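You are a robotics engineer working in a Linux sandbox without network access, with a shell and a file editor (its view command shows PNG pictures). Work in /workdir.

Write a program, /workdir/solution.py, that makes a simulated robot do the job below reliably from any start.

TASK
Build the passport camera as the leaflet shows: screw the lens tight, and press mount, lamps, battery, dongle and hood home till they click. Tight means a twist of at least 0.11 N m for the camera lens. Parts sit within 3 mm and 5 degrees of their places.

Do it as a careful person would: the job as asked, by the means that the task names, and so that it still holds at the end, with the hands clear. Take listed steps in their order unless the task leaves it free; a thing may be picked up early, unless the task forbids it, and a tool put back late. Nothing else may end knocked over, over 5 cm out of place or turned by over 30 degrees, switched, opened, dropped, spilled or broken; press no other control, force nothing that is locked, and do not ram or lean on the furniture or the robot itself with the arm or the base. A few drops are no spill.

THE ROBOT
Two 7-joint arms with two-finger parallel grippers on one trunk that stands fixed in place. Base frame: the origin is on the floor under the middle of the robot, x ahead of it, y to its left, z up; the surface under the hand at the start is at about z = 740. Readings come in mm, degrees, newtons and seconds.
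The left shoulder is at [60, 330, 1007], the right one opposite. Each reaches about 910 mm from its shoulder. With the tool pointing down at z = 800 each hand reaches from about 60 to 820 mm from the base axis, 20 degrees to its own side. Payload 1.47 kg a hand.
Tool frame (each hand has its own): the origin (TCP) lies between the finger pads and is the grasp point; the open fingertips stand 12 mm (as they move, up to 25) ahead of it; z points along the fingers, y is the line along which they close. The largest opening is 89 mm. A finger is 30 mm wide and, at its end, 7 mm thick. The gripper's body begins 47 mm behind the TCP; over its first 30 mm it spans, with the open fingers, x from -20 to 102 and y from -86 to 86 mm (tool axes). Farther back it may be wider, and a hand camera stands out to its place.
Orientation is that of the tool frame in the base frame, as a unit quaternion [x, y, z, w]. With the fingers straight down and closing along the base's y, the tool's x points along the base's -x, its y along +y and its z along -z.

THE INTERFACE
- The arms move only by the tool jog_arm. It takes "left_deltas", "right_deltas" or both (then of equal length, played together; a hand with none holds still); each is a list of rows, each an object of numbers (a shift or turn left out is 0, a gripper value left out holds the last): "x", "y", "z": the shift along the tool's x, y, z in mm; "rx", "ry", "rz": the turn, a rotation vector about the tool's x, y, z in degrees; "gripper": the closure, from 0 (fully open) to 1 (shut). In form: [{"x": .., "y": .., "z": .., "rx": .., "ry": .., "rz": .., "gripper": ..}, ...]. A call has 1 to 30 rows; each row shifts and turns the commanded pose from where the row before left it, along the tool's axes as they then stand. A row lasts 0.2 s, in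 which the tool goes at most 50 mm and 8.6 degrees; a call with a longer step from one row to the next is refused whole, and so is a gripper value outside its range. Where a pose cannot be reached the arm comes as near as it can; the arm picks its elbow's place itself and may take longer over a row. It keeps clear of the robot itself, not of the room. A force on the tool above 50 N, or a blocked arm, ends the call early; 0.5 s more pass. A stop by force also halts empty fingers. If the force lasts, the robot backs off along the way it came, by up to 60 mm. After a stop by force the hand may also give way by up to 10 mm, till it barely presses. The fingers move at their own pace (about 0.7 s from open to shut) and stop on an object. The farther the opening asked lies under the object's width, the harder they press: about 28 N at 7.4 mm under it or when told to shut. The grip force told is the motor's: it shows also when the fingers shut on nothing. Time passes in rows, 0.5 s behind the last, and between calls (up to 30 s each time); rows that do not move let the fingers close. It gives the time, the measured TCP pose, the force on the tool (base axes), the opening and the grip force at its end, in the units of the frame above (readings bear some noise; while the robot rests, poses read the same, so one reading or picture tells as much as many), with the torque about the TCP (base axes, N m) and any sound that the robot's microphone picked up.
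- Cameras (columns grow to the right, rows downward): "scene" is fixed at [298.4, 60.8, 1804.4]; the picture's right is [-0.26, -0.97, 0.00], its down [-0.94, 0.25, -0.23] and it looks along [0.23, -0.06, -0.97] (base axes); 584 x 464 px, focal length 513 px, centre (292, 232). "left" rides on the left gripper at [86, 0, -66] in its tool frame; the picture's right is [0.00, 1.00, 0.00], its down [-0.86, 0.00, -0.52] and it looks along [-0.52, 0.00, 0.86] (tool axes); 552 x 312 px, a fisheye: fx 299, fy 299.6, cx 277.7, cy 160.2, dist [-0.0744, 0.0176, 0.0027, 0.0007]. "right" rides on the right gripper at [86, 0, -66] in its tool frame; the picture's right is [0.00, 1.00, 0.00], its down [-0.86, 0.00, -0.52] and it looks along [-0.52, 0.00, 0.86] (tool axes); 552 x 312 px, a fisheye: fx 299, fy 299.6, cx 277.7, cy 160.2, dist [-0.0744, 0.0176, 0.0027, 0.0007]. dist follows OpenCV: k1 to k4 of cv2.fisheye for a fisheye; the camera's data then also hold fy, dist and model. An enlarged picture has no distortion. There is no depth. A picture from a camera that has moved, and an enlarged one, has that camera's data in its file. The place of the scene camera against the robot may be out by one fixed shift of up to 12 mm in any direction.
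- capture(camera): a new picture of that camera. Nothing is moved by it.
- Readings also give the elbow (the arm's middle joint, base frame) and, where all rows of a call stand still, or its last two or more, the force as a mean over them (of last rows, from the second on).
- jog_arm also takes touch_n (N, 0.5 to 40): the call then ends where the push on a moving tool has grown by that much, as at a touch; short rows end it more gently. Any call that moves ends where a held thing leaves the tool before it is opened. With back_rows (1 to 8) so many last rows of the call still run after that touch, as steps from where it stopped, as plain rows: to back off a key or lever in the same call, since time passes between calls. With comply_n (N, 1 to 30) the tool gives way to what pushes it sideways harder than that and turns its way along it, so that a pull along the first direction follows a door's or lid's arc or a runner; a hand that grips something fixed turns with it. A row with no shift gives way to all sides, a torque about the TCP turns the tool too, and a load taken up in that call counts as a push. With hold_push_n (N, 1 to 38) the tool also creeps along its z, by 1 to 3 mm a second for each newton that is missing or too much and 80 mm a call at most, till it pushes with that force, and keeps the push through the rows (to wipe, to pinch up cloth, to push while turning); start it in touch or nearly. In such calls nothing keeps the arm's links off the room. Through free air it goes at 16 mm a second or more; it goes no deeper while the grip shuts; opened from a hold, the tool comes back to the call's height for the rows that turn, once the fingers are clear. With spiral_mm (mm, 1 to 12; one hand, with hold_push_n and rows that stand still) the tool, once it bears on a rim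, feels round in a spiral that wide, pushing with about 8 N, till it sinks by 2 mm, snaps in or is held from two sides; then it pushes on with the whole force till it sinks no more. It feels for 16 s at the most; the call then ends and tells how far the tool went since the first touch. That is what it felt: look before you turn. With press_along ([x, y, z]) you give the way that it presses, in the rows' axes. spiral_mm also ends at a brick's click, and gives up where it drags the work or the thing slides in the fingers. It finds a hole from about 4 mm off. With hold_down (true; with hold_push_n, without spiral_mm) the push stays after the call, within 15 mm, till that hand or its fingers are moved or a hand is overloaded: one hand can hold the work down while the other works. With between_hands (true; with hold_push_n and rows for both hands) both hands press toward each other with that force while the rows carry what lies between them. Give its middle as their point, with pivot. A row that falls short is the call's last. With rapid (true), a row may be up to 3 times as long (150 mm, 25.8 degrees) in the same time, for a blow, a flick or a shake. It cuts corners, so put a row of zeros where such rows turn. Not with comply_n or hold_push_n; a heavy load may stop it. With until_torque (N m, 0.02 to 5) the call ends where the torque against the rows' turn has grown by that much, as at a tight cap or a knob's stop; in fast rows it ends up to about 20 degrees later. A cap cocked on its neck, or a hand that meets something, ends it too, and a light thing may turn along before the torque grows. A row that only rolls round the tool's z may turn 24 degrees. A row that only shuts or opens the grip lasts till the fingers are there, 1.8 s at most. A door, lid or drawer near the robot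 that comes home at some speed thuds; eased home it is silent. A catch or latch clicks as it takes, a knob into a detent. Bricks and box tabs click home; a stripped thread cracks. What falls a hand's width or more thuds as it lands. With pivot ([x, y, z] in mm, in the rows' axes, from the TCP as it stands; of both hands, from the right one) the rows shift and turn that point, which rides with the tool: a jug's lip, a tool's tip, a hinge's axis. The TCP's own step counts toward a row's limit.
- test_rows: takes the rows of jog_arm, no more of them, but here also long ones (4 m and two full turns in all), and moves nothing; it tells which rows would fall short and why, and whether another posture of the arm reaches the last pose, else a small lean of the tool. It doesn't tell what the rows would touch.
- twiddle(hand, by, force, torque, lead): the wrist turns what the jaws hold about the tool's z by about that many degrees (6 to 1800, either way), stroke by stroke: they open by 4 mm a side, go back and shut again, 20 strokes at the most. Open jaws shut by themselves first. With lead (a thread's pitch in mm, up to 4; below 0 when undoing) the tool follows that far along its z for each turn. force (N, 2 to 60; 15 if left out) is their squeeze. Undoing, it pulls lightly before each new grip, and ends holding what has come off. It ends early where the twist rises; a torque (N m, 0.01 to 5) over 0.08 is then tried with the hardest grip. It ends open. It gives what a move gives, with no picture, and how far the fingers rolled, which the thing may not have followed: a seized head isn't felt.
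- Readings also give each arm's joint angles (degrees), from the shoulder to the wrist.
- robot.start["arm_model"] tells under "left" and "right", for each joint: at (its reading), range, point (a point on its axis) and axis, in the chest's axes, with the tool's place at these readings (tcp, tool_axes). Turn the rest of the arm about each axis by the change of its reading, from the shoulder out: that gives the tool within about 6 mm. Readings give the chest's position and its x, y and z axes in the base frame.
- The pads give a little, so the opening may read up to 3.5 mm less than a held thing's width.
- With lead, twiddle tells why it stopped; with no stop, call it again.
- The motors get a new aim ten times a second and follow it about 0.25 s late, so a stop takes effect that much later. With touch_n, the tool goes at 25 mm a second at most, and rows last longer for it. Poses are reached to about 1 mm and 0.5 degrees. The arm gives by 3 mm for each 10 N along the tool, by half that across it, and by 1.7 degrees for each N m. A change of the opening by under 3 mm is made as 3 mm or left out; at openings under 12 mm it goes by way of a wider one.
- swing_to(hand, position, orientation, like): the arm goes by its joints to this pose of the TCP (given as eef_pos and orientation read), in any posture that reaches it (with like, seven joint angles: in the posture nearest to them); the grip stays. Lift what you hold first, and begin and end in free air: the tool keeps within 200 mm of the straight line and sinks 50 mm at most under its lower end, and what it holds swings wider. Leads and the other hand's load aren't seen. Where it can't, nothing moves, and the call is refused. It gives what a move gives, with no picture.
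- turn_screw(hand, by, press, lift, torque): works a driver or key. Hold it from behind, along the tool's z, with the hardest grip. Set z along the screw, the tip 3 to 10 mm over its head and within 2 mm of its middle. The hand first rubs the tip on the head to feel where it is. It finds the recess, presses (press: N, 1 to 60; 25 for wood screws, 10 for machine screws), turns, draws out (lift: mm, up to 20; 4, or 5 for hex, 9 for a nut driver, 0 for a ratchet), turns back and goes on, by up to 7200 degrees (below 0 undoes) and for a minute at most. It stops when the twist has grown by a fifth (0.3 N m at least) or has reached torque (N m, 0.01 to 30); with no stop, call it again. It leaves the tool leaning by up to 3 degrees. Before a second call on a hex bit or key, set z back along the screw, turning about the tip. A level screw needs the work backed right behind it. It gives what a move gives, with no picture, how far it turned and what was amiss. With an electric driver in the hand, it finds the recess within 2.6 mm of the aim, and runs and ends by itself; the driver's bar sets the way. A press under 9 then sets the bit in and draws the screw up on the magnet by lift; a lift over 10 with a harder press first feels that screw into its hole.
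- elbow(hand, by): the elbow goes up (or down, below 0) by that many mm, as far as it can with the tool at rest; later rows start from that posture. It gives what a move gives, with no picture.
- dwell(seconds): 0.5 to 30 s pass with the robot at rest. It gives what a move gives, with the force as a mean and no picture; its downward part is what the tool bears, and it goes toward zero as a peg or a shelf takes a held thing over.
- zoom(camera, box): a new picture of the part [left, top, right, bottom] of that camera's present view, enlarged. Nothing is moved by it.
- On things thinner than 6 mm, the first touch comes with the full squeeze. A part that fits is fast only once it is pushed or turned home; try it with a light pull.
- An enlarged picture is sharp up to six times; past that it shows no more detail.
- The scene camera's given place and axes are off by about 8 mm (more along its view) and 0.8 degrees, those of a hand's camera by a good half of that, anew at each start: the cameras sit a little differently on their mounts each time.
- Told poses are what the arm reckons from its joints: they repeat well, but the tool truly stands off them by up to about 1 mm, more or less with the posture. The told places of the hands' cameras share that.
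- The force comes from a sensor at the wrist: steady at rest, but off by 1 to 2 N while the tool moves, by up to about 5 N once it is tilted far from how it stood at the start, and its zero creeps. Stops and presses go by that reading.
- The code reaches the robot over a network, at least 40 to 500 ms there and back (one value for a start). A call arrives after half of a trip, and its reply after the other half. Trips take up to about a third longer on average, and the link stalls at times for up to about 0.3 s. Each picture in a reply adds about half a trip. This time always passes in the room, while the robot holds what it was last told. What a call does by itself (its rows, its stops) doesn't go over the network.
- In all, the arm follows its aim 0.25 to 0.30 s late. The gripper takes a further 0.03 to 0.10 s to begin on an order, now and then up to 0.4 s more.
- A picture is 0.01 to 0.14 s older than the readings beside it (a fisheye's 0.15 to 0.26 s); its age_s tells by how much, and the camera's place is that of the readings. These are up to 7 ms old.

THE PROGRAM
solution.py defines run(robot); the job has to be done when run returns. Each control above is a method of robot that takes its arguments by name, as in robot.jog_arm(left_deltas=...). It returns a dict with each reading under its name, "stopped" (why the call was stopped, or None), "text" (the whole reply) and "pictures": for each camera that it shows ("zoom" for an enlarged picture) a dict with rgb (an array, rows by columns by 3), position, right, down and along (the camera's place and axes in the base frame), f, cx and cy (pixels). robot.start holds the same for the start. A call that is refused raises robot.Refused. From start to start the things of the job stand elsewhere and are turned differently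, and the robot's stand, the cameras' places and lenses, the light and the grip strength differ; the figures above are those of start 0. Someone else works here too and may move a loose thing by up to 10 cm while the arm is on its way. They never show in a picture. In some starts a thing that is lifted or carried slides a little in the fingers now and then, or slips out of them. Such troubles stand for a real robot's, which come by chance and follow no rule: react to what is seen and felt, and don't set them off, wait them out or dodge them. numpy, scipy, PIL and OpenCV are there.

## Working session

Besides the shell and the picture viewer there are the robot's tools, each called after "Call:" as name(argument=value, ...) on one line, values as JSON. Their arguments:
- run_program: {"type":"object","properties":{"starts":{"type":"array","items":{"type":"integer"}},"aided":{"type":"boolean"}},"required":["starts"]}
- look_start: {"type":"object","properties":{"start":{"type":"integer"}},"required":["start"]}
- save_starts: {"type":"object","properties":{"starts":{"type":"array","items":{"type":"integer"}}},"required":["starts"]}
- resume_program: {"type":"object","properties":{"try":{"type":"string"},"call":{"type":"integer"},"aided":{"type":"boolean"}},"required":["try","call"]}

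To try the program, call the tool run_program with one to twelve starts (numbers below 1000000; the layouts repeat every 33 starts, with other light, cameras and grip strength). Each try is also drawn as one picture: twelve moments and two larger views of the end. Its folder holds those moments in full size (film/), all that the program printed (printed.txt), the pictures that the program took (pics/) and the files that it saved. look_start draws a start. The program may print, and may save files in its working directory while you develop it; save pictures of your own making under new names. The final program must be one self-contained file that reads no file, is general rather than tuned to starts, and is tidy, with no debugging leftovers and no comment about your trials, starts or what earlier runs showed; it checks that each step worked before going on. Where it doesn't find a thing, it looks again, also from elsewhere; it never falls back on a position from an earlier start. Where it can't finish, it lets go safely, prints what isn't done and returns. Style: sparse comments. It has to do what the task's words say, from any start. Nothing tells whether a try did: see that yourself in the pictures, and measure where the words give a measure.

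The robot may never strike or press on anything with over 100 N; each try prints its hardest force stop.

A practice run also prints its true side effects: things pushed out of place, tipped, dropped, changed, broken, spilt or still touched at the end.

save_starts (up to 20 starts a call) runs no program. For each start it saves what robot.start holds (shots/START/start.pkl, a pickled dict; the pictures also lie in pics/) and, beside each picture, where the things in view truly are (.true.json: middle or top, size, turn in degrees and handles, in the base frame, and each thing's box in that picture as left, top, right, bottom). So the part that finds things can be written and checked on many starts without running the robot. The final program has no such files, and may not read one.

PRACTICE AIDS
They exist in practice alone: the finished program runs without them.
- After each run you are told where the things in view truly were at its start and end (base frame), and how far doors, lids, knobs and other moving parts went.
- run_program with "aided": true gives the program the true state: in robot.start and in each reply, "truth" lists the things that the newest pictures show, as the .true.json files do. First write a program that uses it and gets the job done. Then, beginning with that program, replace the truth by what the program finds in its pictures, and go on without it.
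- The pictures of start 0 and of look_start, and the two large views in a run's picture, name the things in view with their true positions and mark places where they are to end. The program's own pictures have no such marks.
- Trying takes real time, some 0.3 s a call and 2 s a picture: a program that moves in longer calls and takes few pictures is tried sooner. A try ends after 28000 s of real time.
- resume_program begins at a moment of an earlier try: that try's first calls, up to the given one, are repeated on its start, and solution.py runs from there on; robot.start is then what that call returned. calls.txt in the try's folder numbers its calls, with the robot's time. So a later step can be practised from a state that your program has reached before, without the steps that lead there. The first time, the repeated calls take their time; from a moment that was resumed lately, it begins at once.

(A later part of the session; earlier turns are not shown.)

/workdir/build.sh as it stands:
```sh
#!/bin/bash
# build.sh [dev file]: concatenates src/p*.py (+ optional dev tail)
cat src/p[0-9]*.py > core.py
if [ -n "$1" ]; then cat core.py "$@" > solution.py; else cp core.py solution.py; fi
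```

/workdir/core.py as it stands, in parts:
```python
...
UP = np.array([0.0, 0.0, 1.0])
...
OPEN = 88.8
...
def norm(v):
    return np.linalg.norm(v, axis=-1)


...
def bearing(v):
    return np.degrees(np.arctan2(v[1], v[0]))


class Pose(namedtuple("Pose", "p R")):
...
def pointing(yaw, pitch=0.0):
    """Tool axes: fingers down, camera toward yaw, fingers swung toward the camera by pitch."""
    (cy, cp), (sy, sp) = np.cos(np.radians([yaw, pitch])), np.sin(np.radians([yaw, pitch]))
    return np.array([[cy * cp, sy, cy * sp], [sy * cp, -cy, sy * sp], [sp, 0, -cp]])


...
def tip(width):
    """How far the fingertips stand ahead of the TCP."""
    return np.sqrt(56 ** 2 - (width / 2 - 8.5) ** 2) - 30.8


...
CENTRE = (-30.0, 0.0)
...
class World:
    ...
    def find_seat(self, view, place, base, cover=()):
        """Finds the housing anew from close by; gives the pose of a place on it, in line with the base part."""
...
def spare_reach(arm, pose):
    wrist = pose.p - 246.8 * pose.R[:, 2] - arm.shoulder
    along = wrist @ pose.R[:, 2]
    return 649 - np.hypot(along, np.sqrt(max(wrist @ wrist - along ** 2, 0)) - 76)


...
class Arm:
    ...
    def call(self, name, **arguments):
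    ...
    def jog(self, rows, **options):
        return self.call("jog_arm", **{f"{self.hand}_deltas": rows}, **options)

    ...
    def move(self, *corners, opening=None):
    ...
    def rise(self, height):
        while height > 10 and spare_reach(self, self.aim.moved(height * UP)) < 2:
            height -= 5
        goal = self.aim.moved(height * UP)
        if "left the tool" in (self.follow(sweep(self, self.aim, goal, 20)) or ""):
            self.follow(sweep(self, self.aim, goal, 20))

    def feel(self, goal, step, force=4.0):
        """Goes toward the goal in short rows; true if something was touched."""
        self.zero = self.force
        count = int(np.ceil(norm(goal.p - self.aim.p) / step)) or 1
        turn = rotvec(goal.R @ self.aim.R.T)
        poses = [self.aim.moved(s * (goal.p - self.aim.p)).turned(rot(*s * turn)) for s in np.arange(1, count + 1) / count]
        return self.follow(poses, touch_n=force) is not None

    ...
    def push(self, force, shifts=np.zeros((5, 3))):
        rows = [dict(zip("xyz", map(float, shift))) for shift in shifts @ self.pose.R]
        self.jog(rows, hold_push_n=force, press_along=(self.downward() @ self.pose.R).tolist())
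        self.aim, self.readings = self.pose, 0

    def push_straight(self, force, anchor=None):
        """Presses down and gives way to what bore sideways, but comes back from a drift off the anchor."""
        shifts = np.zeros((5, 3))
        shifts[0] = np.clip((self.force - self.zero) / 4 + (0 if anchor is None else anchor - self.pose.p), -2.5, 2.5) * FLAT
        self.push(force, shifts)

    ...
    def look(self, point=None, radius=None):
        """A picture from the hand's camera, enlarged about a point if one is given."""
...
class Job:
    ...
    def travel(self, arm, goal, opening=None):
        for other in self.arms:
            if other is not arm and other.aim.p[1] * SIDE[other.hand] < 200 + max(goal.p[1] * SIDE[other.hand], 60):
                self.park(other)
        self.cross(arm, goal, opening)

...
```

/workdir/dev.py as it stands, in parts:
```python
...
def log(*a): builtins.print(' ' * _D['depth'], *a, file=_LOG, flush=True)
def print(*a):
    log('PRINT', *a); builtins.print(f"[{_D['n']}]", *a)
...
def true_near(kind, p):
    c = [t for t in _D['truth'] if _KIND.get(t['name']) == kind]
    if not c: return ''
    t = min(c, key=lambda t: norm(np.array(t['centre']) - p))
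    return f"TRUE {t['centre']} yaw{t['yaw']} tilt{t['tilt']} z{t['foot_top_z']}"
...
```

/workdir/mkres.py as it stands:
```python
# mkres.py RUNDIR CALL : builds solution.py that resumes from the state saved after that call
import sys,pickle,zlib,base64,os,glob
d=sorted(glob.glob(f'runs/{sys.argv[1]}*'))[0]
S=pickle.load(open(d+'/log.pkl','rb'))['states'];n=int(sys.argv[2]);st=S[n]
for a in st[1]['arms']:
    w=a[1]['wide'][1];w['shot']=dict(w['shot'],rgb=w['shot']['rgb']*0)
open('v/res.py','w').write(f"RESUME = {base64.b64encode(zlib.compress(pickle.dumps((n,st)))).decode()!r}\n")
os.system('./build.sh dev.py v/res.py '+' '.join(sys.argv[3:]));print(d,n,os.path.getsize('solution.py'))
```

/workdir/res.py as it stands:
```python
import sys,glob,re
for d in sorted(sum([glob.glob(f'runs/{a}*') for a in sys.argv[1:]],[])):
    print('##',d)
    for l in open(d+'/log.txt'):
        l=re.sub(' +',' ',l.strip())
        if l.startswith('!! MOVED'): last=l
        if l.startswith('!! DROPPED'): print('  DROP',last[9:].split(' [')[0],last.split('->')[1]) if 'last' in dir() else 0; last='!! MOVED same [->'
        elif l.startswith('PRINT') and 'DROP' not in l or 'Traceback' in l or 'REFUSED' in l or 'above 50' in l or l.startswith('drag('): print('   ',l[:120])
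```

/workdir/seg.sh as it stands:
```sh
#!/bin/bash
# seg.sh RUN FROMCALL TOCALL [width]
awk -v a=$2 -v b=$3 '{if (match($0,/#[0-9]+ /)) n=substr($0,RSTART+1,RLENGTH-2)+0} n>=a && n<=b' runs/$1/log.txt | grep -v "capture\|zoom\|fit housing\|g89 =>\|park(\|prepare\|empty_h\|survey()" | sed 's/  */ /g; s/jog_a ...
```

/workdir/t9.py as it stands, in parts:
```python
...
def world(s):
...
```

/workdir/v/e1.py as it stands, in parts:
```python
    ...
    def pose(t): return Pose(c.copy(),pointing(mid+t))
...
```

```bash
cd /workdir && grep -H "INSTALL lens" runs/0{25,29}*/log.txt runs/020_start1[2459]/log.txt runs/019_start4/log.txt | sed 's/runs\///; s/\/log.txt: */ /'; cat > v/exp.py <<'EOF'


def screw(self, place):
    centre = self.world.housing([*CENTRE, 70])
    arm = min(self.arms, key=lambda arm: norm(arm.aim.p - centre) - 200 * min(spare_reach(arm, Pose(centre + 25 * UP, pointing(0))), 5))
    outward = bearing(centre - arm.shoulder)
    top = self.world.housing(place) + (44 + tip(OPENING)) * UP
    self.travel(arm, Pose(top + 25 * UP, pointing(outward + 45)), OPENING)
    top[:2] = self.world.find_seat(arm.look(centre, 62), place, "lens").p[:2]
    for stroke in range(8):
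        arm.move(Pose(top + 9 * UP, pointing(outward + 120)), opening=OPENING)
        arm.feel(Pose(top - 3 * UP, arm.aim.R), 1.5)
        arm.push(5)
        z0 = arm.pose.p[2] - top[2]
        arm.push(FORCE)
        for part in range(4):
            r = arm.jog([{"rz": 15.0}] * 4 + [{}] * 2, hold_push_n=FORCE, until_torque=0.2)
            log('   height', round(z0, 1), 'moment', r[arm.hand + '_moment'])
            if r['stopped']: break
        arm.aim, arm.readings = arm.pose, 0
        arm.push(2)
        arm.rise(8)
        if r['stopped'] and part == 0: break
    arm.look(centre, 62)
    log(true_near('lens', 0))
    raise SystemExit
Job.screw = screw
OPENING, FORCE = 29, 18
EOF
python mkres.py 029_start6 $(grep "INSTALL lens" runs/029_start6/log.txt | awk '{print $NF}') v/exp.py
```

```text
025_start1 ==== INSTALL lens [-30.   0.  39.] after call 385
025_start2 ==== INSTALL lens [-30.   0.  39.] after call 335
025_start3 ==== INSTALL lens [-30.   0.  39.] after call 313
025_start5 ==== INSTALL lens [-30.   0.  39.] after call 422
029_start12 ==== INSTALL lens [-30.   0.  39.] after call 371
029_start14 ==== INSTALL lens [-30.   0.  39.] after call 329
029_start14 ==== INSTALL lens [-30.   0.  39.] after call 348
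029_start16 ==== INSTALL lens [-30.   0.  39.] after call 346
029_start16 ==== INSTALL lens [-30.   0.  39.] after call 369
029_start16 ==== INSTALL lens [-30.   0.  39.] after call 416
029_start5 ==== INSTALL lens [-30.   0.  39.] after call 376
029_start6 ==== INSTALL lens [-30.   0.  39.] after call 360
029_start9 ==== INSTALL lens [-30.   0.  39.] after call 326
020_start12 ==== INSTALL lens [-30.   0.  39.] after call 276
020_start12 ==== INSTALL lens [-30.   0.  39.] after call 320
020_start12 ==== INSTALL lens [-30.   0.  39.] after call 366
020_start14 ==== INSTALL lens [-30.   0.  39.] after call 380
020_start15 ==== INSTALL lens [-30.   0.  39.] after call 341
020_start19 ==== INSTALL lens [-30.   0.  39.] after call 397
019_start4 ==== INSTALL lens [-30.   0.  39.] after call 331
runs/029_start6 360 107100
```

Call:
resume_program(try="029_start6", call=360, aided=true)

```text
start 6: the program ran to its end; ended at 874 s after 93 calls; force stops 0; side effects: none; picture: runs/030_start6/film.png
truly, at the start (base frame, mm): camera housing middle [684.0, -40.0, 760.0], turned -90.0 degrees; sensor board middle [626.0, 175.0, 756.0], turned -77.0 degrees; lens filter middle [424.0, 161.0, 745.0], turned 13.0 degrees; lens mount middle [725.0, 289.0, 747.0], turned -70.0 degrees; camera lens middle [538.0, 70.0, 762.0], turned 44.0 degrees; lens hood middle [833.0, 272.0, 752.0], turned -152.0 degrees; iris emitter middle [789.0, -99.0, 750.0], turned -22.0 degrees; flash pod middle [535.0, -149.0, 750.0], turned -25.0 degrees; flash pod middle [665.0, -236.0, 750.0], turned -12.0 degrees; flash pod middle [593.0, -405.0, 750.0], turned 87.0 degrees; iris emitter middle [742.0, -248.0, 750.0], turned 12.0 degrees; flash pod middle [782.0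, -203.0, 750.0], turned 177.0 degrees; flash pod middle [661.0, -395.0, 750.0], turned -94.0 degrees; flash pod middle [762.0, -444.0, 750.0], turned -41.0 degrees; camera battery middle [546.0, -31.0, 751.0], turned -19.0 degrees; signing dongle middle [556.0, -321.0, 746.0], turned -37.0 degrees
truly, at the end (base frame, mm): camera housing middle [684.0, -40.0, 760.0], turned -90.0 degrees; sensor board middle [684.0, -10.0, 772.0], turned -89.0 degrees; lens filter middle [684.0, -10.0, 783.0], turned -18.0 degrees; lens mount middle [684.0, -10.0, 777.0], turned -90.0 degrees; camera lens middle [684.0, -10.0, 800.0], turned 30.0 degrees; lens hood middle [833.0, 272.0, 752.0], turned -152.0 degrees; iris emitter middle [684.0, -70.0, 777.0], turned -22.0 degrees; flash pod middle [624.0, -10.0, 777.0], turned -25.0 degrees; flash pod middle [726.0, -52.0, 777.0], turned 2.0 degrees; flash pod middle [642.0, 32.0, 777.0], turned 131.0 degrees; iris emitter middle [684.0, 50.0, 777.0], turned 42.0 degrees; flash pod middle [744.0, -10.0, 777.0], turned -169.0 degrees; flash pod middle [642.0, -52.0, 777.0], turned -65.0 degrees; flash pod middle [726.0, 32.0, 777.0], turned 5.0 degrees; camera battery middle [714.0, -128.0, 777.0], turned -90.0 degrees; signing dongle middle [639.0, -128.0, 788.0], turned 90.0 degrees
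n(*step)
    ~~~~~~~~~~~^^^^^^^
  File "solution.py", line 1699, in fasten
    tight, down = self.screw(place), self.press(kind, place) < 2
                  ~~~~~~~~~~^^^^^^^
  File "solution.py", line 1957, in screw
    raise SystemExit
SystemExit

calls 453 time 874.1
```

```bash
cd /workdir && ./seg.sh 030_start6 378 455 200 | grep -v "^ *File\|^ *~\|Traceback"
```

```text
 #378 719s R 5r P=5 => <684.4,-11.1,851.3 y15 p0> w29.2 F[0.0, 0.0, 5.1] 
 #379 721s R 5r P=10 => <684.3,-11.3,851.2 y15 p1> w29.2 F[-0.1, 0.2, 9.5] 
 #380 722s R 5r P=18 => <684.0,-11.4,850.8 y15 p1> w29.9 F[-0.1, 0.2, 17.9] 
 #381 725s R 5r P=24 => <684.2,-11.4,849.9 y15 p2> w27.2 F[0.4, -0.2, 24.7] 
 #382 726s R 5r P=28 => <684.2,-11.4,849.8 y15 p2> w27.5 F[-1.9, -1.1, 29.5] 
 #383 728s R 5r P=32 => <684.1,-11.6,849.8 y15 p2> w27.9 F[-0.1, -0.6, 33.3] 
 #384 729s R 5r P=35 => <684.1,-11.5,849.7 y15 p2> w28.6 F[-2.2, -1.5, 37.1] 
 #385 731s R 5r P=38 => <684.7,-11.4,850.4 y15 p2> w25.8 F[-2.1, -0.9, 4.2] 5 : the arm was blocked
 #386 732s R 5r P=38 => <684.4,-11.6,850.1 y15 p2> w29.2 F[-0.6, 0.0, 0.5] 1 : the held thing left the tool
 #387 734s R 5r P=2 => <684.7,-11.6,850.0 y15 p2> w29.2 F[-1.1, -0.3, 3.0] 
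 #388 735s R 5r => <684.5,-12.2,873.6 y15 p2> w29.2 F[-0.1, 0.2, -0.2] 
 -> 2.52 
 #389 738s R 13r g29 => <684.0,-10.5,872.5 y72 p0> w29.2 F[-0.1, 0.2, -0.1] 
 fit lens moved [0. 0.2 2.4] turn [ 0. -0. 0.] share 0.76
 #391 742s R 14r g29 => <685.3,-9.4,856.6 y147 p-0> w29.2 F[-0.2, 0.3, 0.0] 
 #392 744s R 10r T=4.00 => <685.5,-9.2,850.2 y147 p-0> w29.2 F[-0.2, 0.1, 0.9] 9 : TOUCH
 #393 746s R 5r P=5 => <684.9,-10.0,850.0 y147 p-0> w29.2 F[-1.2, -0.4, 5.2] 
 #394 748s R 5r P=18 => <683.8,-11.7,849.1 y147 p-0> w29.6 F[-0.4, -0.8, 16.4] 
 #395 750s R 6r P=18 until_torque=0.20 => <682.7,-10.1,849.8 y87 p0> w25.5 F[-2.6, 0.2, 17.4] 
 height 2.5 moment [-0.13, 0.16, -0.02]
 #396 752s R 6r P=18 until_torque=0.20 => <683.9,-9.5,849.3 y27 p1> w25.5 F[-1.5, 1.1, 17.2] 
 height 2.5 moment [-0.03, 0.17, -0.02]
 #397 753s R 6r P=18 until_torque=0.20 => <684.6,-9.4,849.2 y-33 p0> w26.5 F[1.3, 1.7, 17.5] 
 height 2.5 moment [0.07, 0.06, -0.01]
 #398 755s R 6r P=18 until_torque=0.20 => <685.2,-9.9,849.0 y-93 p-0> w25.8 F[-0.1, 1.0, 18.6] 
 height 2.5 moment [-0.18, 0.05, -0.02]
 #399 757s R 5r P=2 => <685.9,-9.9,849.6 y-93 p-0> w24.8 F[0.6, 1.0, 3.3] 
 #400 757s R 2r => <685.6,-9.6,854.1 y-93 p-0> w28.9 F[0.0, 0.1, 0.0] 1 : the held thing left the tool
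 #401 758s R 2r => <685.6,-9.9,858.0 y-93 p0> w28.9 F[-0.1, 0.4, -0.2] 
 #402 765s R 30r g29 => <686.5,-10.2,857.3 y106 p0> w28.9 F[-0.4, -0.1, -0.2] 
 #403 767s R 8r => <686.3,-9.5,857.7 y147 p-0> w28.9 F[-0.2, 0.4, -0.2] 
 #404 770s R 10r T=4.00 => <686.1,-9.6,849.5 y147 p-0> w28.9 F[-0.4, 0.2, 0.7] 10 : TOUCH
 #405 771s R 5r P=5 => <686.0,-9.6,849.5 y147 p-0> w28.9 F[-0.1, 0.1, 5.8] 
 #406 774s R 5r P=18 => <685.0,-11.1,849.0 y147 p-1> w28.6 F[-1.0, -1.3, 19.7] 
 #407 776s R 6r P=18 until_torque=0.20 => <683.8,-11.0,849.4 y87 p1> w24.5 F[-3.2, -0.8, 16.7] 
 height 2.0 moment [-0.11, 0.24, 0.01]
 #408 778s R 6r P=18 until_torque=0.20 => <684.0,-10.0,849.1 y27 p1> w25.2 F[-5.2, -2.0, 18.5] 
 height 2.0 moment [-0.12, 0.17, -0.02]
 #409 780s R 6r P=18 until_torque=0.20 => <683.9,-9.7,848.2 y-33 p1> w29.9 F[-3.6, -0.6, 17.5] 
 height 2.0 moment [-0.17, 0.12, -0.02]
 #410 782s R 6r P=18 until_torque=0.20 => <684.4,-9.2,848.4 y-93 p-1> w29.6 F[-2.6, 0.0, 16.7] 
 height 2.0 moment [-0.08, 0.15, -0.03]
 #411 784s R 5r P=2 => <685.9,-9.4,848.7 y-93 p-0> w28.9 F[0.4, 1.5, 3.7] 
 #412 785s R 2r => <685.5,-9.5,853.8 y-93 p-0> w28.9 F[-0.3, 0.3, 0.0] 
 #413 792s R 30r g29 => <686.3,-9.8,857.0 y106 p0> w28.9 F[0.0, 0.2, 0.1] 
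 #414 794s R 8r => <685.4,-9.8,857.7 y147 p-0> w28.9 F[-0.1, 0.4, 0.0] 
 #415 796s R 10r T=4.00 => <685.8,-9.5,848.6 y147 p-0> w28.9 F[-0.5, 0.3, 0.9] 9 : TOUCH
 #416 798s R 5r P=5 => <685.8,-9.6,848.5 y147 p0> w28.9 F[0.5, 1.3, 4.8] 
 #417 800s R 5r P=18 => <684.6,-11.1,848.2 y147 p-0> w28.6 F[-0.5, -1.1, 17.9] 
 #418 802s R 6r P=18 until_torque=0.20 => <683.8,-10.9,848.3 y87 p1> w26.5 F[-2.6, -1.4, 18.4] 
 height 1.0 moment [-0.18, 0.12, 0.0]
 #419 804s R 6r P=18 until_torque=0.20 => <683.7,-9.6,848.1 y27 p0> w26.5 F[-3.7, -1.0, 17.7] 
 height 1.0 moment [-0.18, 0.08, -0.01]
 #420 805s R 6r P=18 until_torque=0.20 => <684.0,-9.5,847.9 y-33 p0> w26.9 F[-1.1, 0.4, 17.3] 
 height 1.0 moment [-0.18, 0.09, -0.02]
 #421 807s R 6r P=18 until_torque=0.20 => <684.9,-9.2,848.0 y-93 p-0> w26.5 F[-0.5, 1.1, 17.3] 
 height 1.0 moment [-0.1, 0.04, -0.03]
 #422 808s R 5r P=2 => <686.0,-9.2,848.3 y-93 p0> w25.2 F[-0.6, 1.1, 3.9] 
 #423 809s R 2r => <685.5,-10.8,853.4 y-93 p0> w29.2 F[-0.3, 0.3, -0.3] 2 : the held thing left the tool
 #424 810s R 2r => <686.2,-9.0,856.3 y-93 p0> w29.2 F[-0.2, 0.4, -0.3] 
 #425 817s R 30r g29 => <686.3,-9.1,856.0 y106 p-0> w29.2 F[-0.2, 0.4, 0.0] 
 #426 819s R 8r => <685.7,-8.9,856.6 y147 p-0> w29.2 F[-0.1, 0.3, -0.1] 
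 #427 822s R 10r T=4.00 => <685.8,-9.8,848.1 y147 p-0> w29.6 F[-0.3, 0.1, 0.7] 10 : TOUCH
 #428 823s R 5r P=5 => <685.7,-9.8,848.0 y147 p-0> w29.6 F[0.3, 0.0, 4.6] 
 #429 825s R 5r P=18 => <684.3,-11.7,848.2 y147 p-1> w24.5 F[-5.0, -3.1, 19.2] 
 #430 828s R 6r P=18 until_torque=0.20 => <683.7,-10.6,848.0 y87 p0> w24.1 F[-4.5, -1.8, 17.8] 
 height 0.5 moment [-0.1, 0.3, -0.02]
 #431 830s R 6r P=18 until_torque=0.20 => <684.0,-9.9,847.7 y27 p1> w25.5 F[-2.7, 0.0, 18.2] 
 height 0.5 moment [-0.04, 0.15, -0.04]
 #432 832s R 6r P=18 until_torque=0.20 => <684.0,-9.7,847.5 y-33 p1> w25.5 F[-3.9, -0.4, 18.9] 
 height 0.5 moment [-0.22, 0.24, -0.03]
 #433 834s R 6r P=18 until_torque=0.20 => <683.7,-9.2,846.7 y-93 p-1> w30.9 F[-3.5, 0.7, 17.8] 
 height 0.5 moment [-0.05, 0.13, -0.04]
 #434 835s R 5r P=2 => <683.8,-10.2,847.4 y-93 p-0> w29.6 F[-0.7, -0.3, 0.5] 1 : the held thing left the tool
 #435 836s R 2r => <683.6,-9.5,854.8 y-93 p-0> w29.6 F[-0.1, 0.3, -0.1] 
 #436 842s R 30r g29 => <684.0,-9.5,855.3 y106 p0> w29.6 F[-0.2, 0.3, -0.1] 
 #437 844s R 8r => <683.5,-9.3,855.1 y147 p-0> w29.6 F[0.0, 0.1, 0.1] 
 #438 847s R 9r T=4.00 => <684.6,-9.7,847.3 y147 p-0> w29.6 F[-0.3, 0.3, 0.8] 9 : TOUCH
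 #439 848s R 5r P=5 => <684.6,-9.7,847.2 y147 p-0> w29.6 F[-0.4, 0.7, 5.4] 
 #440 850s R 5r P=18 => <683.8,-11.0,846.5 y147 p-1> w30.3 F[-3.5, -1.8, 20.0] 
 #441 852s R 6r P=18 until_torque=0.20 => <682.7,-9.5,847.2 y87 p0> w25.5 F[-2.9, -0.3, 18.3] 
 height -0.3 moment [-0.13, 0.23, -0.02]
 #442 854s R 6r P=18 until_torque=0.20 => <684.3,-9.5,847.2 y27 p1> w25.2 F[0.0, 1.1, 18.0] 
 height -0.3 moment [-0.13, 0.05, 0.07]
 #443 856s R 6r P=18 until_torque=0.20 => <685.4,-13.0,847.0 y-11 p1> w29.2 F[-0.2, 0.4, 0.2] 4 : the held thing left the tool
 height -0.3 moment [-0.04, -0.02, -0.02]
 #444 857s R 5r P=2 => <685.6,-13.0,846.9 y-11 p1> w29.2 F[-1.0, -0.1, 3.1] 
 #445 858s R 2r => <685.2,-13.2,853.2 y-11 p1> w29.2 F[-0.2, 0.3, 0.0] 
 #446 864s R 26r g29 => <686.0,-9.9,855.8 y147 p0> w29.2 F[0.0, 0.2, 0.1] 
 #447 867s R 9r T=4.00 => <685.8,-9.7,847.0 y147 p0> w29.6 F[-0.3, 0.1, 1.0] 9 : TOUCH
 #448 868s R 5r P=5 => <685.7,-9.7,846.9 y147 p-0> w29.6 F[0.2, 0.1, 4.7] 
 #449 870s R 5r P=18 => <684.3,-11.6,846.6 y147 p-0> w27.5 F[-4.9, -3.9, 21.0] 
 #450 872s R 6r P=18 until_torque=0.20 => <685.1,-11.8,847.0 y130 p0> w29.6 F[-1.6, 0.0, 3.0] 3 : the torque grew by the amount asked
 height -0.6 moment [-0.02, 0.09, -0.03]
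 #451 873s R 5r P=2 => <685.9,-12.1,847.2 y130 p-0> w29.6 F[0.0, 0.1, 2.2] 
 #452 874s R 2r => <685.4,-12.4,853.7 y130 p-0> w29.2 F[-0.3, 0.3, 0.1] 
 TRUE [684.0, -10.0, 800.0] yaw30.0 tilt0 z[778.0, 822.0]
 try: _run(robot)
 job.build()
 self.install()
 _install(self)
 self.fasten(*step)
 tight, down = self.screw(place), self.press(kind, place) < 2
 raise SystemExit
SystemExit

 maxrss 105
```

```bash
cd /workdir && ./seg.sh 030_start6 361 378 200 | grep -v "^ *File\|^ *~\|Traceback"; grep -h -B3 -A1 "heard: pop" runs/01[78]*/log.txt runs/024_start16/log.txt | grep -A1 -B3 "touch_n.*pop" | grep -v "zoom" | cut -c1-250 | head -40
```

```text
 #361 688s R 14r g56 => <539.7,68.4,829.4 y30 p-0> w55.8 F[0.0, 0.2, 0.0] 
 examine( R lens<538.8,67.8,740.0 yaw0.0 z1.000>)
 -> False lens<538.7,70.0,739.4 yaw0.0 z1.000>TRUE [538.0, 70.0, 762.0] yaw44.0 tilt0 z[740.0, 784.0]
 choose -> (Plan(3.1 r <538.7,70.0,779.2 y30 p0> w42 o56 -> <684.2,-10.8,778.6 yaw-15.0 z1.000>) True) 
 #363 690s R 3r g56 => <538.3,70.1,829.9 y30 p0> w55.8 F[0.0, 0.1, -0.1] 
 #364 693s R 14r T=5 => <538.5,69.9,778.0 y30 p0> w55.8 F[0.0, 0.0, -0.1] 
 #365 695s R 1r g34 => <538.6,69.9,778.2 y30 p0> w42.2 F[0.1, 0.2, 0.2] 
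 -> (Plan(3.1 r <538.7,70.0,779.2 y30 p0> w42 o56 -> <684.2,-10.8,778.6 yaw-15.0 z1.000>) True) 
 insert( R <684.2,-10.8,778.6 yaw-15.0 z1.000> (-30.00 0.00 38.60))
 #366 698s R 13r => <683.8,-11.8,833.9 y15 p0> w42.2 F[0.0, 0.1, -1.1] 
 sight( R (-30.00 0.00 38.60))
 fit lens moved [-0. -0. -0.2] turn [-0.1 -0.4 -0. ] share 0.77
 fit mount moved [ 0. -0. -0.] turn [ 0. 0. -0.] share 0.86
 -> <684.6,-10.5,777.7 yaw-15.2 z1.000> hold <0.1,0.0,39.1 y30 p-0> at <683.9,-11.9,794.8 yaw-15.3 z1.000> TRUE [683.0, -11.0, 818.0] yaw29.0 tilt0 z[796.0, 840.0] housing <684.7,-40.5,740.0 yaw-89.7 
 #368 699s R 2r => <684.8,-11.4,829.1 y15 p-0> w42.2 F[-0.1, 0.2, -1.2] 
 #369 701s R 7r T=4.00 => <684.8,-10.3,822.3 y15 p-0> w41.5 F[0.2, 0.5, -1.5] heard: pop | 7 : TOUCH
 #370 703s R 5r P=4 => <684.3,-10.4,821.1 y15 p-0> w41.5 F[0.2, 0.4, 4.1] 
 #371 710s R 30r P=4 => <684.3,-10.3,821.1 y15 p-0> w41.5 F[0.5, 0.0, 2.8] 
 #372 712s R 1r g48 => <684.1,-10.4,821.1 y15 p-0> w49.0 F[0.0, 0.1, -0.3] 
 #373 713s R 6r => <683.8,-10.7,860.9 y15 p-0> w49.0 F[-0.1, 0.1, -0.2] 
 press( lens (-30.00 0.00 38.60))
 #374 714s R 3r g29 => <684.6,-10.5,873.1 y15 p-0> w28.9 F[-0.2, 0.2, -0.1] 
 #376 716s R 2r => <685.1,-11.8,857.4 y15 p0> w28.9 F[-0.2, 0.1, -0.1] 
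 #377 718s R 11r T=4.00 => <685.2,-11.1,851.6 y15 p0> w28.9 F[-0.4, 0.0, 0.7] 8 : TOUCH
 #378 719s R 5r P=5 => <684.4,-11.1,851.3 y15 p0> w29.2 F[0.0, 0.0, 5.1] 
   fit mount moved [-0.1  0.2 -0. ] turn [ 0.  0. -0.] share 0.81
   -> <560.0,15.2,779.0 yaw-30.1 z1.000> hold <-0.2,0.0,40.6 y-0 p-0> at <558.3,15.4,795.2 yaw-30.0 z1.000> TRUE [558.0, 16.0, 817.0] yaw-143.0 tilt0 z[795.0, 839.0] housing <530.4,18.9,740.0 yaw172.6 z1.000> TRUE [530.0, 19.0, 760.0] yaw173.0 tilt0 
  #99 196s L jog_arm 2r => <559.8,14.2,828.0 y-30 p-0> w41.6 F[-0.5, 0.0, -0.9] 
  #100 198s L jog_arm 9r touch_n=4.00 => <559.9,14.9,822.1 y-30 p-0> w41.6 F[-0.6, 0.1, -1.4] heard: pop | 6 : TOUCH
  #101 200s L jog_arm 5r hold_push_n=7 => <560.4,14.7,822.0 y-30 p0> w41.6 F[-1.1, 1.9, 6.8] 
--
   fit mount moved [ 0.   0.2 -0. ] turn [ 0.   0.  -0.1] share 0.88
   -> <560.5,16.0,779.0 yaw-29.9 z1.000> hold <-0.7,-0.0,40.4 y-15 p-0> at <560.2,16.0,794.8 yaw-29.9 z1.000> TRUE [560.0, 16.0, 817.0] yaw-143.0 tilt0 z[795.0, 839.0] housing <530.7,19.7,740.0 yaw172.7 z1.000> TRUE [530.0, 20.0, 760.0] yaw173.0 tilt
  #368 727s L jog_arm 2r => <560.9,15.3,829.4 y-45 p0> w41.6 F[-0.7, -0.1, -1.0] 
  #369 729s L jog_arm 10r touch_n=4.00 => <560.7,15.0,822.5 y-45 p0> w41.6 F[-0.9, -0.1, -1.6] heard: pop | 7 : TOUCH
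  #370 731s L jog_arm 5r hold_push_n=5 => <560.7,15.1,822.0 y-45 p-0> w41.6 F[-1.8, 0.5, 5.5] 
--
   fit mount moved [-0.1  0.1  0. ] turn [ 0.  -0.   0.2] share 0.84
   -> <462.0,20.4,778.2 yaw-45.0 z1.000> hold <-1.4,0.1,40.2 y0 p-0> at <463.4,22.4,795.5 yaw-45.0 z1.000> TRUE [464.0, 23.0, 818.0] yaw9.0 tilt1 z[795.0, 840.0] housing <432.2,23.9,740.0 yaw173.3 z1.000> TRUE [433.0, 25.0, 760.0] yaw174.0 tilt0 z[74
  #379 683s L jog_arm 2r => <463.0,19.6,828.9 y-45 p-0> w42.0 F[0.2, 0.1, -0.9] 
  #380 685s L jog_arm 10r touch_n=4.00 => <463.6,19.5,821.6 y-45 p-0> w42.0 F[0.2, 0.1, 0.4] heard: pop | 8 : TOUCH
  #381 687s L jog_arm 5r hold_push_n=5 => <463.4,19.5,821.5 y-45 p-0> w42.0 F[1.2, 0.4, 3.7] 
--
   fit mount moved [-0.1  0.1  0. ] turn [-0.   0.  -0.1] share 0.98
   -> <634.1,-60.2,778.7 yaw0.0 z1.000> hold <-0.7,0.0,39.2 y-45 p-0> at <634.3,-60.0,794.3 yaw0.0 z1.000> TRUE [634.0, -60.0, 816.0] yaw61.0 tilt0 z[794.0, 838.0] housing <634.3,-90.3,740.0 yaw-89.8 z1.000> TRUE [634.0, -90.0, 760.0] yaw-90.0 tilt0 
  #790 1723s L jog_arm 2r => <634.6,-61.0,830.3 y-45 p-0> w42.0 F[-1.5, 1.8, -0.2] 
  #791 1726s L jog_arm 7r touch_n=4.00 => <634.7,-60.6,821.2 y-45 p-0> w42.0 F[-1.6, 1.8, -1.1] heard: pop | 7 : TOUCH
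  #792 1727s L jog_arm 5r hold_push_n=5 => <634.4,-60.8,821.9 y-45 p-0> w42.0 F[-1.4, 2.2, 5.3] 
```

```bash
cd /workdir && grep -c snap runs/030_start6/log.txt; for r in 017_start5 017_start7 017_start4 018_start5 018_start8 019_start4 020_start12 020_start14 020_start15 020_start16 020_start19 024_start13 024_start7 025_start1; do echo "== $r"; grep -n "heard: \(pop\|snap\)\|INSTALL \(mount\|lens\|hood\|filter\)" runs/$r/log.txt | awk '/INSTALL mount/{m=1} /INSTALL filter/{m=0} /INSTALL lens/{m=1} m' | sed 's/  */ /g; s/^[0-9]*: *//; s/jog_arm//; s/J\[[^]]*\]//; s/hold_push_n/P/; s/| fingers.*//; s/\[-30.*\] after//' | grep -v "INSTALL mount" | cut -c1-125; done
```

```text
0
== 017_start5
#67 117s L  5r P=30 => <560.7,15.4,809.7 y-15 p1> w19.6 F[-7.9, 4.5, 32.4] heard: snap
==== INSTALL lens  call 89
#100 198s L  9r touch_n=4.00 => <559.9,14.9,822.1 y-30 p-0> w41.6 F[-0.6, 0.1, -1.4] heard: pop | 6 : TOUCH
#103 202s L  1r g54 => <560.1,14.8,820.9 y-30 p-0> w54.0 F[-0.2, 0.2, 0.4] heard: snap
== 017_start7
#69 131s L  5r P=30 => <708.0,9.8,810.7 y-15 p15> w15.7 F[-6.0, 1.9, 31.3] heard: snap
==== INSTALL lens  call 89
#114 252s L  15r until_torque=0.10 => <699.5,13.2,808.5 y-86 p0> w41.6 F[-0.1, -0.3, -0.1] heard: pop
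#115 254s L  1r g54 => <699.5,13.3,808.5 y-86 p0> w53.7 F[0.0, -0.1, -0.5] heard: snap
#132 302s L twiddle by=-700 force=3 lead=-1.00 torque=0.14 => <699.8,12.5,812.5 y65 p0> w41.6 F[0.1, -0.9, -0.2]  heard: pop 
#133 303s L  1r g54 => <699.8,12.7,812.5 y65 p0> w53.7 F[-0.4, -0.3, -0.2] heard: snap
== 017_start4
#67 120s L  5r P=30 => <501.1,140.7,808.2 y-30 p1> w18.0 F[-8.4, 2.9, 32.9] heard: snap
==== INSTALL lens  call 88
#131 285s L twiddle by=-700 force=3 lead=-1.00 torque=0.14 => <499.9,142.7,812.3 y0 p-0> w41.6 F[-1.3, -0.5, 2.3]  heard: pop
== 018_start5
#73 129s L  5r P=28 => <559.8,16.5,809.6 y-15 p1> w19.6 F[-2.6, 1.2, 28.5] heard: snap
==== INSTALL lens  call 360
#369 729s L  10r touch_n=4.00 => <560.7,15.0,822.5 y-45 p0> w41.6 F[-0.9, -0.1, -1.6] heard: pop | 7 : TOUCH
#373 736s L  1r g56 => <560.1,15.8,820.2 y-45 p-0> w55.6 F[-0.8, -0.3, 0.1] heard: snap
==== INSTALL hood  call 390
#423 922s L  5r P=28 => <560.5,16.4,863.1 y-45 p1> w38.7 F[-2.3, 1.3, 28.8] heard: snap
== 018_start8
#63 101s L  5r P=20 => <461.5,21.0,794.4 y-7 p1> w52.1 F[-1.4, 0.8, 20.8] heard: snap
==== INSTALL lens  call 370
#380 685s L  10r touch_n=4.00 => <463.6,19.5,821.6 y-45 p-0> w42.0 F[0.2, 0.1, 0.4] heard: pop | 8 : TOUCH
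#384 691s L  1r g56 => <463.4,19.4,821.5 y-45 p-0> w56.0 F[0.4, 0.1, 0.2] heard: snap
== 019_start4
#80 142s L  5r P=24 => <501.5,141.5,808.5 y-30 p1> w20.0 F[-1.8, 0.5, 25.3] heard: snap
==== INSTALL lens  call 331
#366 722s L twiddle by=600 force=3 torque=0.18 lead=1.00 => <501.2,142.5,808.9 y142 p-0> w41.6 F[-0.1, -1.1, 0.9]  heard: pop
#367 724s L  1r g60 => <501.3,142.7,809.3 y142 p-0> w59.6 F[0.0, -1.0, 0.6]  heard: snap
==== INSTALL hood  call 387
#411 887s L  5r P=20 => <501.9,142.1,847.0 y-29 p1> w52.0 F[-2.0, 0.9, 22.0] heard: snap
== 020_start12
#68 111s L  5r P=20 => <691.4,-47.0,797.6 y-1 p16> w52.0 F[0.2, 1.1, 18.9] heard: snap
==== INSTALL lens  call 276
==== INSTALL lens  call 320
#342 682s R twiddle by=600 force=3 torque=0.18 lead=1.00 => <691.4,-47.4,809.8 y-141 p-0> w41.9 F[0.4, 0.1, -0.2]  heard: pop
#343 683s R  1r g60 => <691.4,-47.3,809.7 y-141 p-0> w59.9 F[-0.2, 0.0, -0.4]  heard: snap
==== INSTALL lens  call 366
==== INSTALL hood  call 397
#422 839s R  5r P=24 => <699.8,-47.5,859.4 y0 p16> w38.0 F[0.7, -0.4, 19.0] heard: snap
==== INSTALL hood  call 442
#451 900s R  3r => <690.9,-47.9,869.9 y30 p7> w52.0 F[-0.1, 0.1, -0.8] heard: pop
#460 918s R  5r P=20 => <686.5,-49.6,848.9 y30 p8> w52.0 F[3.2, 2.4, 16.9] heard: pop
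#471 937s R  5r P=24 => <699.5,-51.0,862.3 y0 p9> w38.9 F[-1.1, -3.1, 24.6] heard: snap
==== INSTALL hood  call 496
==== INSTALL hood  call 516
==== INSTALL hood  call 534
==== INSTALL hood  call 552
==== INSTALL hood  call 604
== 020_start14
#80 150s L  5r P=28 => <567.2,74.8,808.9 y-0 p1> w19.5 F[-3.7, 2.6, 30.7] heard: snap
==== INSTALL lens  call 380
#414 896s L twiddle by=600 force=3 torque=0.18 lead=1.00 => <566.6,74.4,809.5 y-109 p-1> w41.7 F[-0.5, 0.1, 0.1]  heard: pop 
#415 898s L  1r g60 => <566.7,74.6,809.5 y-109 p-1> w60.3 F[-0.3, 0.4, -0.1] heard: snap
==== INSTALL hood  call 429
#442 982s L  5r P=20 => <567.3,74.4,845.1 y-15 p1> w50.7 F[-1.5, 1.4, 20.0] heard: snap
== 020_start15
#84 147s L  5r P=28 => <606.7,78.1,809.2 y-15 p1> w19.6 F[-3.3, 1.8, 29.5] heard: snap
==== INSTALL lens  call 341
#375 750s L twiddle by=600 force=3 torque=0.18 lead=1.00 => <605.5,77.7,809.9 y-89 p0> w41.9 F[0.2, -0.2, 0.3]  heard: pop 
#376 751s L  1r g60 => <605.5,77.8,809.9 y-89 p0> w59.9 F[0.1, 0.0, 0.2] heard: snap
==== INSTALL hood  call 390
#413 857s L  5r P=18 => <605.6,77.7,862.7 y-15 p1> w37.3 F[-0.9, 0.8, 17.9] heard: snap
== 020_start16
#68 115s L  5r P=20 => <634.0,-59.0,797.4 y-90 p8> w51.9 F[-1.9, 1.8, 19.5] heard: snap
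==== INSTALL lens  call 362
#387 687s L  1r g0 => <633.8,-60.4,809.5 y-79 p-0> w41.7 F[-0.7, 0.6, 0.3] heard: pop | 
#388 688s L  1r g54 => <633.8,-60.4,809.5 y-79 p-0> w54.0 F[-0.7, 0.7, 0.5] heard: snap | 
==== INSTALL hood  call 408
#434 854s L  5r P=32 => <638.0,-61.4,842.7 y-30 p15> w38.1 F[-1.9, 0.9, 2.5] heard: pop | 5 : the held thing left the tool
#436 856s L  5r P=38 => <638.3,-62.5,840.8 y-30 p16> w41.1 F[-9.4, 6.4, 30.5] heard: snap | 
==== INSTALL hood  call 455
==== INSTALL hood  call 475
==== INSTALL hood  call 495
==== INSTALL hood  call 514
==== INSTALL hood  call 532
==== INSTALL hood  call 552
== 020_start19
#82 145s L  5r P=24 => <652.5,119.2,809.1 y-30 p1> w20.0 F[-2.3, -0.1, 24.4] heard: snap
==== INSTALL lens  call 397
#432 892s L twiddle by=600 force=3 torque=0.18 lead=1.00 => <652.0,119.7,808.9 y165 p-0> w41.4 F[-0.2, -0.4, 0.7]  heard: pop
#433 893s L  1r g60 => <651.8,119.8,809.0 y165 p-0> w59.6 F[0.3, 0.1, 0.4]  heard: snap
==== INSTALL hood  call 451
#478 1059s L  5r P=24 => <653.0,120.0,862.4 y-30 p1> w38.5 F[0.2, 0.1, 23.9] heard: snap
== 024_start13
#162 345s L  5r P=28 => <645.8,170.1,809.4 y-30 p1> w19.6 F[-3.5, 0.7, 30.3] heard: snap
==== INSTALL lens  call 870
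==== INSTALL lens  call 894
#943 2211s L twiddle by=600 force=3 torque=0.18 lead=1.00 => <646.0,169.8,809.6 y-20 p-0> w41.1 F[0.4, 1.2, -0.4]  heard: pop
#944 2212s L  1r g60 => <646.0,169.8,809.6 y-20 p-0> w60.4 F[0.4, 1.1, -0.6] heard: snap
==== INSTALL hood  call 961
==== INSTALL hood  call 985
#1010 2409s L  5r P=24 => <646.0,170.1,862.4 y-15 p1> w39.3 F[-1.2, 0.2, 24.5] heard: snap
== 024_start7
#151 371s L  5r P=24 => <685.5,17.3,809.2 y-45 p1> w15.9 F[-3.2, -2.5, 24.4] heard: snap
==== INSTALL lens  call 734
==== INSTALL lens  call 759
#831 2174s L twiddle by=600 force=3 torque=0.18 lead=1.00 => <687.3,19.6,809.8 y-92 p-0> w41.6 F[-0.1, 0.5, -0.6]  heard: pop
#832 2175s L  1r g60 => <687.3,19.6,809.9 y-92 p-0> w59.9 F[0.1, 0.5, -0.3] heard: snap | 
==== INSTALL hood  call 846
==== INSTALL hood  call 870
#911 2417s L  5r P=24 => <687.3,19.5,862.8 y-30 p1> w38.9 F[0.2, 0.2, 24.2] heard: snap | 
== 025_start1
#77 156s L  5r P=20 => <630.3,41.5,794.4 y9 p1> w52.1 F[-1.6, 1.9, 20.6] heard: snap
==== INSTALL lens  call 385
#416 830s L twiddle by=600 force=3 torque=0.18 lead=1.00 => <631.5,41.5,809.5 y-152 p-0> w41.6 F[-0.1, 0.1, 0.0]  heard: pop 
#417 831s L  1r g60 => <631.5,41.5,809.6 y-152 p-0> w59.9 F[0.3, 0.1, 0.0] heard: snap | 
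==== INSTALL hood  call 435
#448 955s L  5r P=20 => <631.0,41.6,845.7 y-15 p1> w52.1 F[-1.7, 0.8, 20.1] heard: snap | 
```

```bash
cd /workdir && wc -l runs/030_start6/calls.txt; sed -n '1,3p;366,375p;386,390p' runs/030_start6/calls.txt; ls runs/030_start6 runs/030_start6/pics | head -30
```

```text
453 runs/030_start6/calls.txt
1 1.1 s dwell
2 2.1 s dwell
3 6.5 s swing_to
366 698.1 s jog_arm
367 698.1 s zoom
368 699.3 s jog_arm
369 701.4 s jog_arm
370 702.9 s jog_arm
371 709.5 s jog_arm
372 711.5 s jog_arm
373 713.3 s jog_arm
374 714.5 s jog_arm
375 714.6 s zoom
386 732.0 s jog_arm
387 733.6 s jog_arm
388 735.2 s jog_arm
389 738.4 s jog_arm
390 738.4 s zoom
runs/030_start6:
calls.txt
film
film.png
log.pkl
log.txt
pics
printed.txt
recs.pkl
solution.py

runs/030_start6/pics:
409_zoom.json
409_zoom.png
414_zoom.json
414_zoom.png
423_zoom.json
423_zoom.png
438_zoom.json
438_zoom.png
505_zoom.json
505_zoom.png
```

```bash
cd /workdir && cat > v/expA.py <<'EOF'


def run(robot):
    arm = Arm(robot, "right", Counter())
    def st(tag, r):
        print(tag, np.round(arm.pose.p, 1), arm.width, arm.force, re.findall("heard:.*", r["text"]), r["stopped"], [(t['name'][5:], t['foot_top_z'], t['tilt']) for t in r.get('truth', []) if t['name'] in ('lens mount', 'camera lens')])
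    c = np.array([683.9, -10.2, 810.0])
    arm.move(Pose(c + 50 * UP, pointing(15)), opening=56)
    arm.feel(Pose(c, pointing(15)), 4, 5)
    st('grip', arm.jog([{"gripper": 1.0}]))
    st('open', arm.jog([{"gripper": 1 - 54 / OPEN}]))
    st('grip', arm.jog([{"gripper": 1.0}]))
    for k in range(5):
        st('up', arm.jog([{"z": -1.0}, {}, {}]))
    st('cap', arm.call('capture', camera='right'))
    for f in (5, 15, 25):
        st('push', arm.jog([{}] * 6, hold_push_n=f))
    st('push', arm.jog([{}] * 6, hold_push_n=2))
    st('open', arm.jog([{"gripper": 1 - 54 / OPEN}]))
EOF
./build.sh v/expA.py
```

```text
(no output)
```

Call:
resume_program(try="030_start6", call=388, aided=true)

```text
start 6: the program ran to its end; ended at 759 s after 17 calls; force stops 0; side effects: none; picture: runs/031_start6/film.png
truly, at the start (base frame, mm): camera housing middle [684.0, -40.0, 760.0], turned -90.0 degrees; sensor board middle [626.0, 175.0, 756.0], turned -77.0 degrees; lens filter middle [424.0, 161.0, 745.0], turned 13.0 degrees; lens mount middle [725.0, 289.0, 747.0], turned -70.0 degrees; camera lens middle [538.0, 70.0, 762.0], turned 44.0 degrees; lens hood middle [833.0, 272.0, 752.0], turned -152.0 degrees; iris emitter middle [789.0, -99.0, 750.0], turned -22.0 degrees; flash pod middle [535.0, -149.0, 750.0], turned -25.0 degrees; flash pod middle [665.0, -236.0, 750.0], turned -12.0 degrees; flash pod middle [593.0, -405.0, 750.0], turned 87.0 degrees; iris emitter middle [742.0, -248.0, 750.0], turned 12.0 degrees; flash pod middle [782.0, -203.0, 750.0], turned 177.0 degrees; flash pod middle [661.0, -395.0, 750.0], turned -94.0 degrees; flash pod middle [762.0, -444.0, 750.0], turned -41.0 degrees; camera battery middle [546.0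, -31.0, 751.0], turned -19.0 degrees; signing dongle middle [556.0, -321.0, 746.0], turned -37.0 degrees
truly, at the end (base frame, mm): camera housing middle [684.0, -40.0, 760.0], turned -90.0 degrees; sensor board middle [684.0, -10.0, 772.0], turned -90.0 degrees; lens mount middle [684.0, -10.0, 778.0], turned -89.0 degrees; camera lens middle [684.0, -10.0, 805.0], turned 31.0 degrees; lens hood middle [833.0, 272.0, 752.0], turned -152.0 degrees; iris emitter middle [684.0, -70.0, 777.0], turned -22.0 degrees; flash pod middle [624.0, -10.0, 777.0], turned -25.0 degrees; flash pod middle [726.0, -52.0, 777.0], turned 2.0 degrees; flash pod middle [642.0, 32.0, 777.0], turned 131.0 degrees; iris emitter middle [684.0, 50.0, 777.0], turned 42.0 degrees; flash pod middle [744.0, -10.0, 777.0], turned -169.0 degrees; flash pod middle [642.0, -52.0, 777.0], turned -65.0 degrees; flash pod middle [726.0, 32.0, 777.0], turned 5.0 degrees; camera battery middle [714.0, -128.0, 777.0], turned -90.0 degrees; signing dongle middle [639.0, -128.0, 788.0], turned 90.0 degrees; leaflet middle [926.0, -39.0, 873.0], turned -92.0 degrees
grip [683.9 -10.  810.7] 41.5 [-0.1  0.   0.1] [] None [('mount', [770.0, 784.0], 0), ('a lens', [781.0, 825.0], 0)]
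open [683.9 -10.  810.7] 53.7 [-0.1  0.2  0. ] [] None [('mount', [770.0, 784.0], 0), ('a lens', [781.0, 825.0], 0)]
grip [684.  -10.  810.8] 41.5 [0.  0.4 0. ] [] None [('mount', [770.0, 784.0], 0), ('a lens', [781.0, 825.0], 0)]
up [683.9 -10.  811. ] 41.5 [-0.1  0.3  0. ] [] None [('mount', [770.0, 784.0], 0), ('a lens', [782.0, 826.0], 0)]
up [683.7 -10.3 812.2] 41.5 [-0.5 -0.2 -1.6] [] None [('mount', [771.0, 785.0], 0), ('a lens', [783.0, 827.0], 0)]
up [683.7 -10.3 812.5] 41.5 [-0.2  0.1 -1.8] [] None [('mount', [772.0, 786.0], 0), ('a lens', [783.0, 827.0], 0)]
up [683.6 -10.3 813.9] 41.5 [-0.1  0.3 -1.9] [] None [('mount', [773.0, 787.0], 0), ('a lens', [785.0, 829.0], 0)]
up [683.7 -10.3 815.3] 41.5 [ 0.   0.3 -1.9] [] None [('mount', [775.0, 789.0], 0), ('a lens', [786.0, 830.0], 0)]
cap [683.7 -10.3 815.3] 41.5 [ 0.   0.3 -1.9] [] None [('mount', [775.0, 789.0], 0), ('a lens', [786.0, 830.0], 0)]
push [684.  -10.3 812. ] 41.5 [-3.5 -1.7  5. ] [] None [('mount', [771.0, 785.0], 0), ('a lens', [783.0, 827.0], 0)]
push [684.1 -10.2 811.8] 41.5 [-9.3 -4.7 15.3] [] None [('mount', [771.0, 785.0], 0), ('a lens', [783.0, 827.0], 0)]
push [685.4  -9.3 809.8] 41.5 [-11.8  -7.1  23.4] [] None [('mount', [770.0, 786.0], 2), ('a lens', [781.0, 827.0], 2)]
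push [685.1  -9.5 811. ] 41.5 [ 0.  -0.6  2.8] [] None [('mount', [771.0, 787.0], 2), ('a lens', [782.0, 828.0], 2)]
open [684.1  -9.6 808.9] 54.4 [0.  0.3 0. ] [] None [('mount', [771.0, 785.0], 0), ('a lens', [783.0, 827.0], 0)]
```

```bash
cd /workdir && tail -1 runs/031_start6/calls.txt; cat > v/expA.py <<'EOF'


def run(robot):
    arm = Arm(robot, "right", Counter())
    def st(tag):
        r = arm.call('dwell', seconds=0.5)
        print(tag, np.round(arm.pose.p, 1), arm.width, arm.force, dict(arm.sounds), [(t['name'][5:], t['foot_top_z'], t['tilt']) for t in r.get('truth', []) if t['name'] in ('lens mount', 'camera lens')])
    c = np.array([683.9, -10.2, 847.5])
    arm.rise(60)
    arm.move(Pose(c + 10 * UP, pointing(15)), opening=29)
    arm.feel(Pose(c, pointing(15)), 1.5)
    arm.push(5)
    anchor = arm.pose.p
    for f in (10, 18, 24, 28, 32):
        arm.push_straight(f, anchor)
        st(f)
        if arm.sounds: break
    arm.push(2)
    arm.rise(25)
    st('end')
EOF
./build.sh v/expA.py
```

```text
405 758.8 s jog_arm
```

Call:
resume_program(try="031_start6", call=405, aided=true)

```text
start 6: the program ran to its end; ended at 785 s after 19 calls; force stops 0; side effects: none; picture: runs/032_start6/film.png
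truly, at the start (base frame, mm): camera housing middle [684.0, -40.0, 760.0], turned -90.0 degrees; sensor board middle [626.0, 175.0, 756.0], turned -77.0 degrees; lens filter middle [424.0, 161.0, 745.0], turned 13.0 degrees; lens mount middle [725.0, 289.0, 747.0], turned -70.0 degrees; camera lens middle [538.0, 70.0, 762.0], turned 44.0 degrees; lens hood middle [833.0, 272.0, 752.0], turned -152.0 degrees; iris emitter middle [789.0, -99.0, 750.0], turned -22.0 degrees; flash pod middle [535.0, -149.0, 750.0], turned -25.0 degrees; flash pod middle [665.0, -236.0, 750.0], turned -12.0 degrees; flash pod middle [593.0, -405.0, 750.0], turned 87.0 degrees; iris emitter middle [742.0, -248.0, 750.0], turned 12.0 degrees; flash pod middle [782.0, -203.0, 750.0], turned 177.0 degrees; flash pod middle [661.0, -395.0, 750.0], turned -94.0 degrees; flash pod middle [762.0, -444.0, 750.0], turned -41.0 degrees; camera battery middle [546.0, -31.0, 751.0], turned -19.0 degrees; signing dongle middle [556.0, -321.0, 746.0], turned -37.0 degrees
truly, at the end (base frame, mm): camera housing middle [684.0, -40.0, 760.0], turned -90.0 degrees; sensor board middle [684.0, -10.0, 772.0], turned -90.0 degrees; lens mount middle [684.0, -10.0, 777.0], turned -89.0 degrees; camera lens middle [684.0, -10.0, 803.0], turned 30.0 degrees; lens hood middle [833.0, 272.0, 752.0], turned -152.0 degrees; iris emitter middle [684.0, -70.0, 777.0], turned -22.0 degrees; flash pod middle [624.0, -10.0, 777.0], turned -25.0 degrees; flash pod middle [726.0, -52.0, 777.0], turned 2.0 degrees; flash pod middle [642.0, 32.0, 777.0], turned 131.0 degrees; iris emitter middle [684.0, 50.0, 777.0], turned 42.0 degrees; flash pod middle [744.0, -10.0, 777.0], turned -169.0 degrees; flash pod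 middle [642.0, -52.0, 777.0], turned -65.0 degrees; flash pod middle [726.0, 32.0, 777.0], turned 5.0 degrees; camera battery middle [714.0, -128.0, 777.0], turned -90.0 degrees; signing dongle middle [639.0, -128.0, 788.0], turned 90.0 degrees; leaflet middle [926.0, -39.0, 873.0], turned -92.0 degrees
10 [684.1 -10.4 851.2] 28.9 [-0.2 -0.1  9.3] {} [('mount', [771.0, 785.0], 0), ('a lens', [783.0, 827.0], 0)]
18 [683.8 -10.5 850.8] 29.6 [-0.4 -0.3 18.1] {} [('mount', [771.0, 785.0], 0), ('a lens', [782.0, 827.0], 0)]
24 [684.  -11.4 849.7] 27.2 [-1.3 -0.5 24.3] {} [('mount', [770.0, 784.0], 0), ('a lens', [781.0, 825.0], 0)]
28 [684.1 -10.9 849.6] 27.9 [-2.6 -1.5 29.9] {} [('mount', [770.0, 784.0], 0), ('a lens', [781.0, 825.0], 0)]
32 [683.9 -10.9 849.5] 27.9 [-0.8 -1.4 33.7] {} [('mount', [770.0, 784.0], 0), ('a lens', [781.0, 825.0], 0)]
end [685.1 -10.2 875.1] 28.9 [-0.2  0.3 -0.2] {} [('mount', [770.0, 784.0], 0), ('a lens', [781.0, 825.0], 0)]
```

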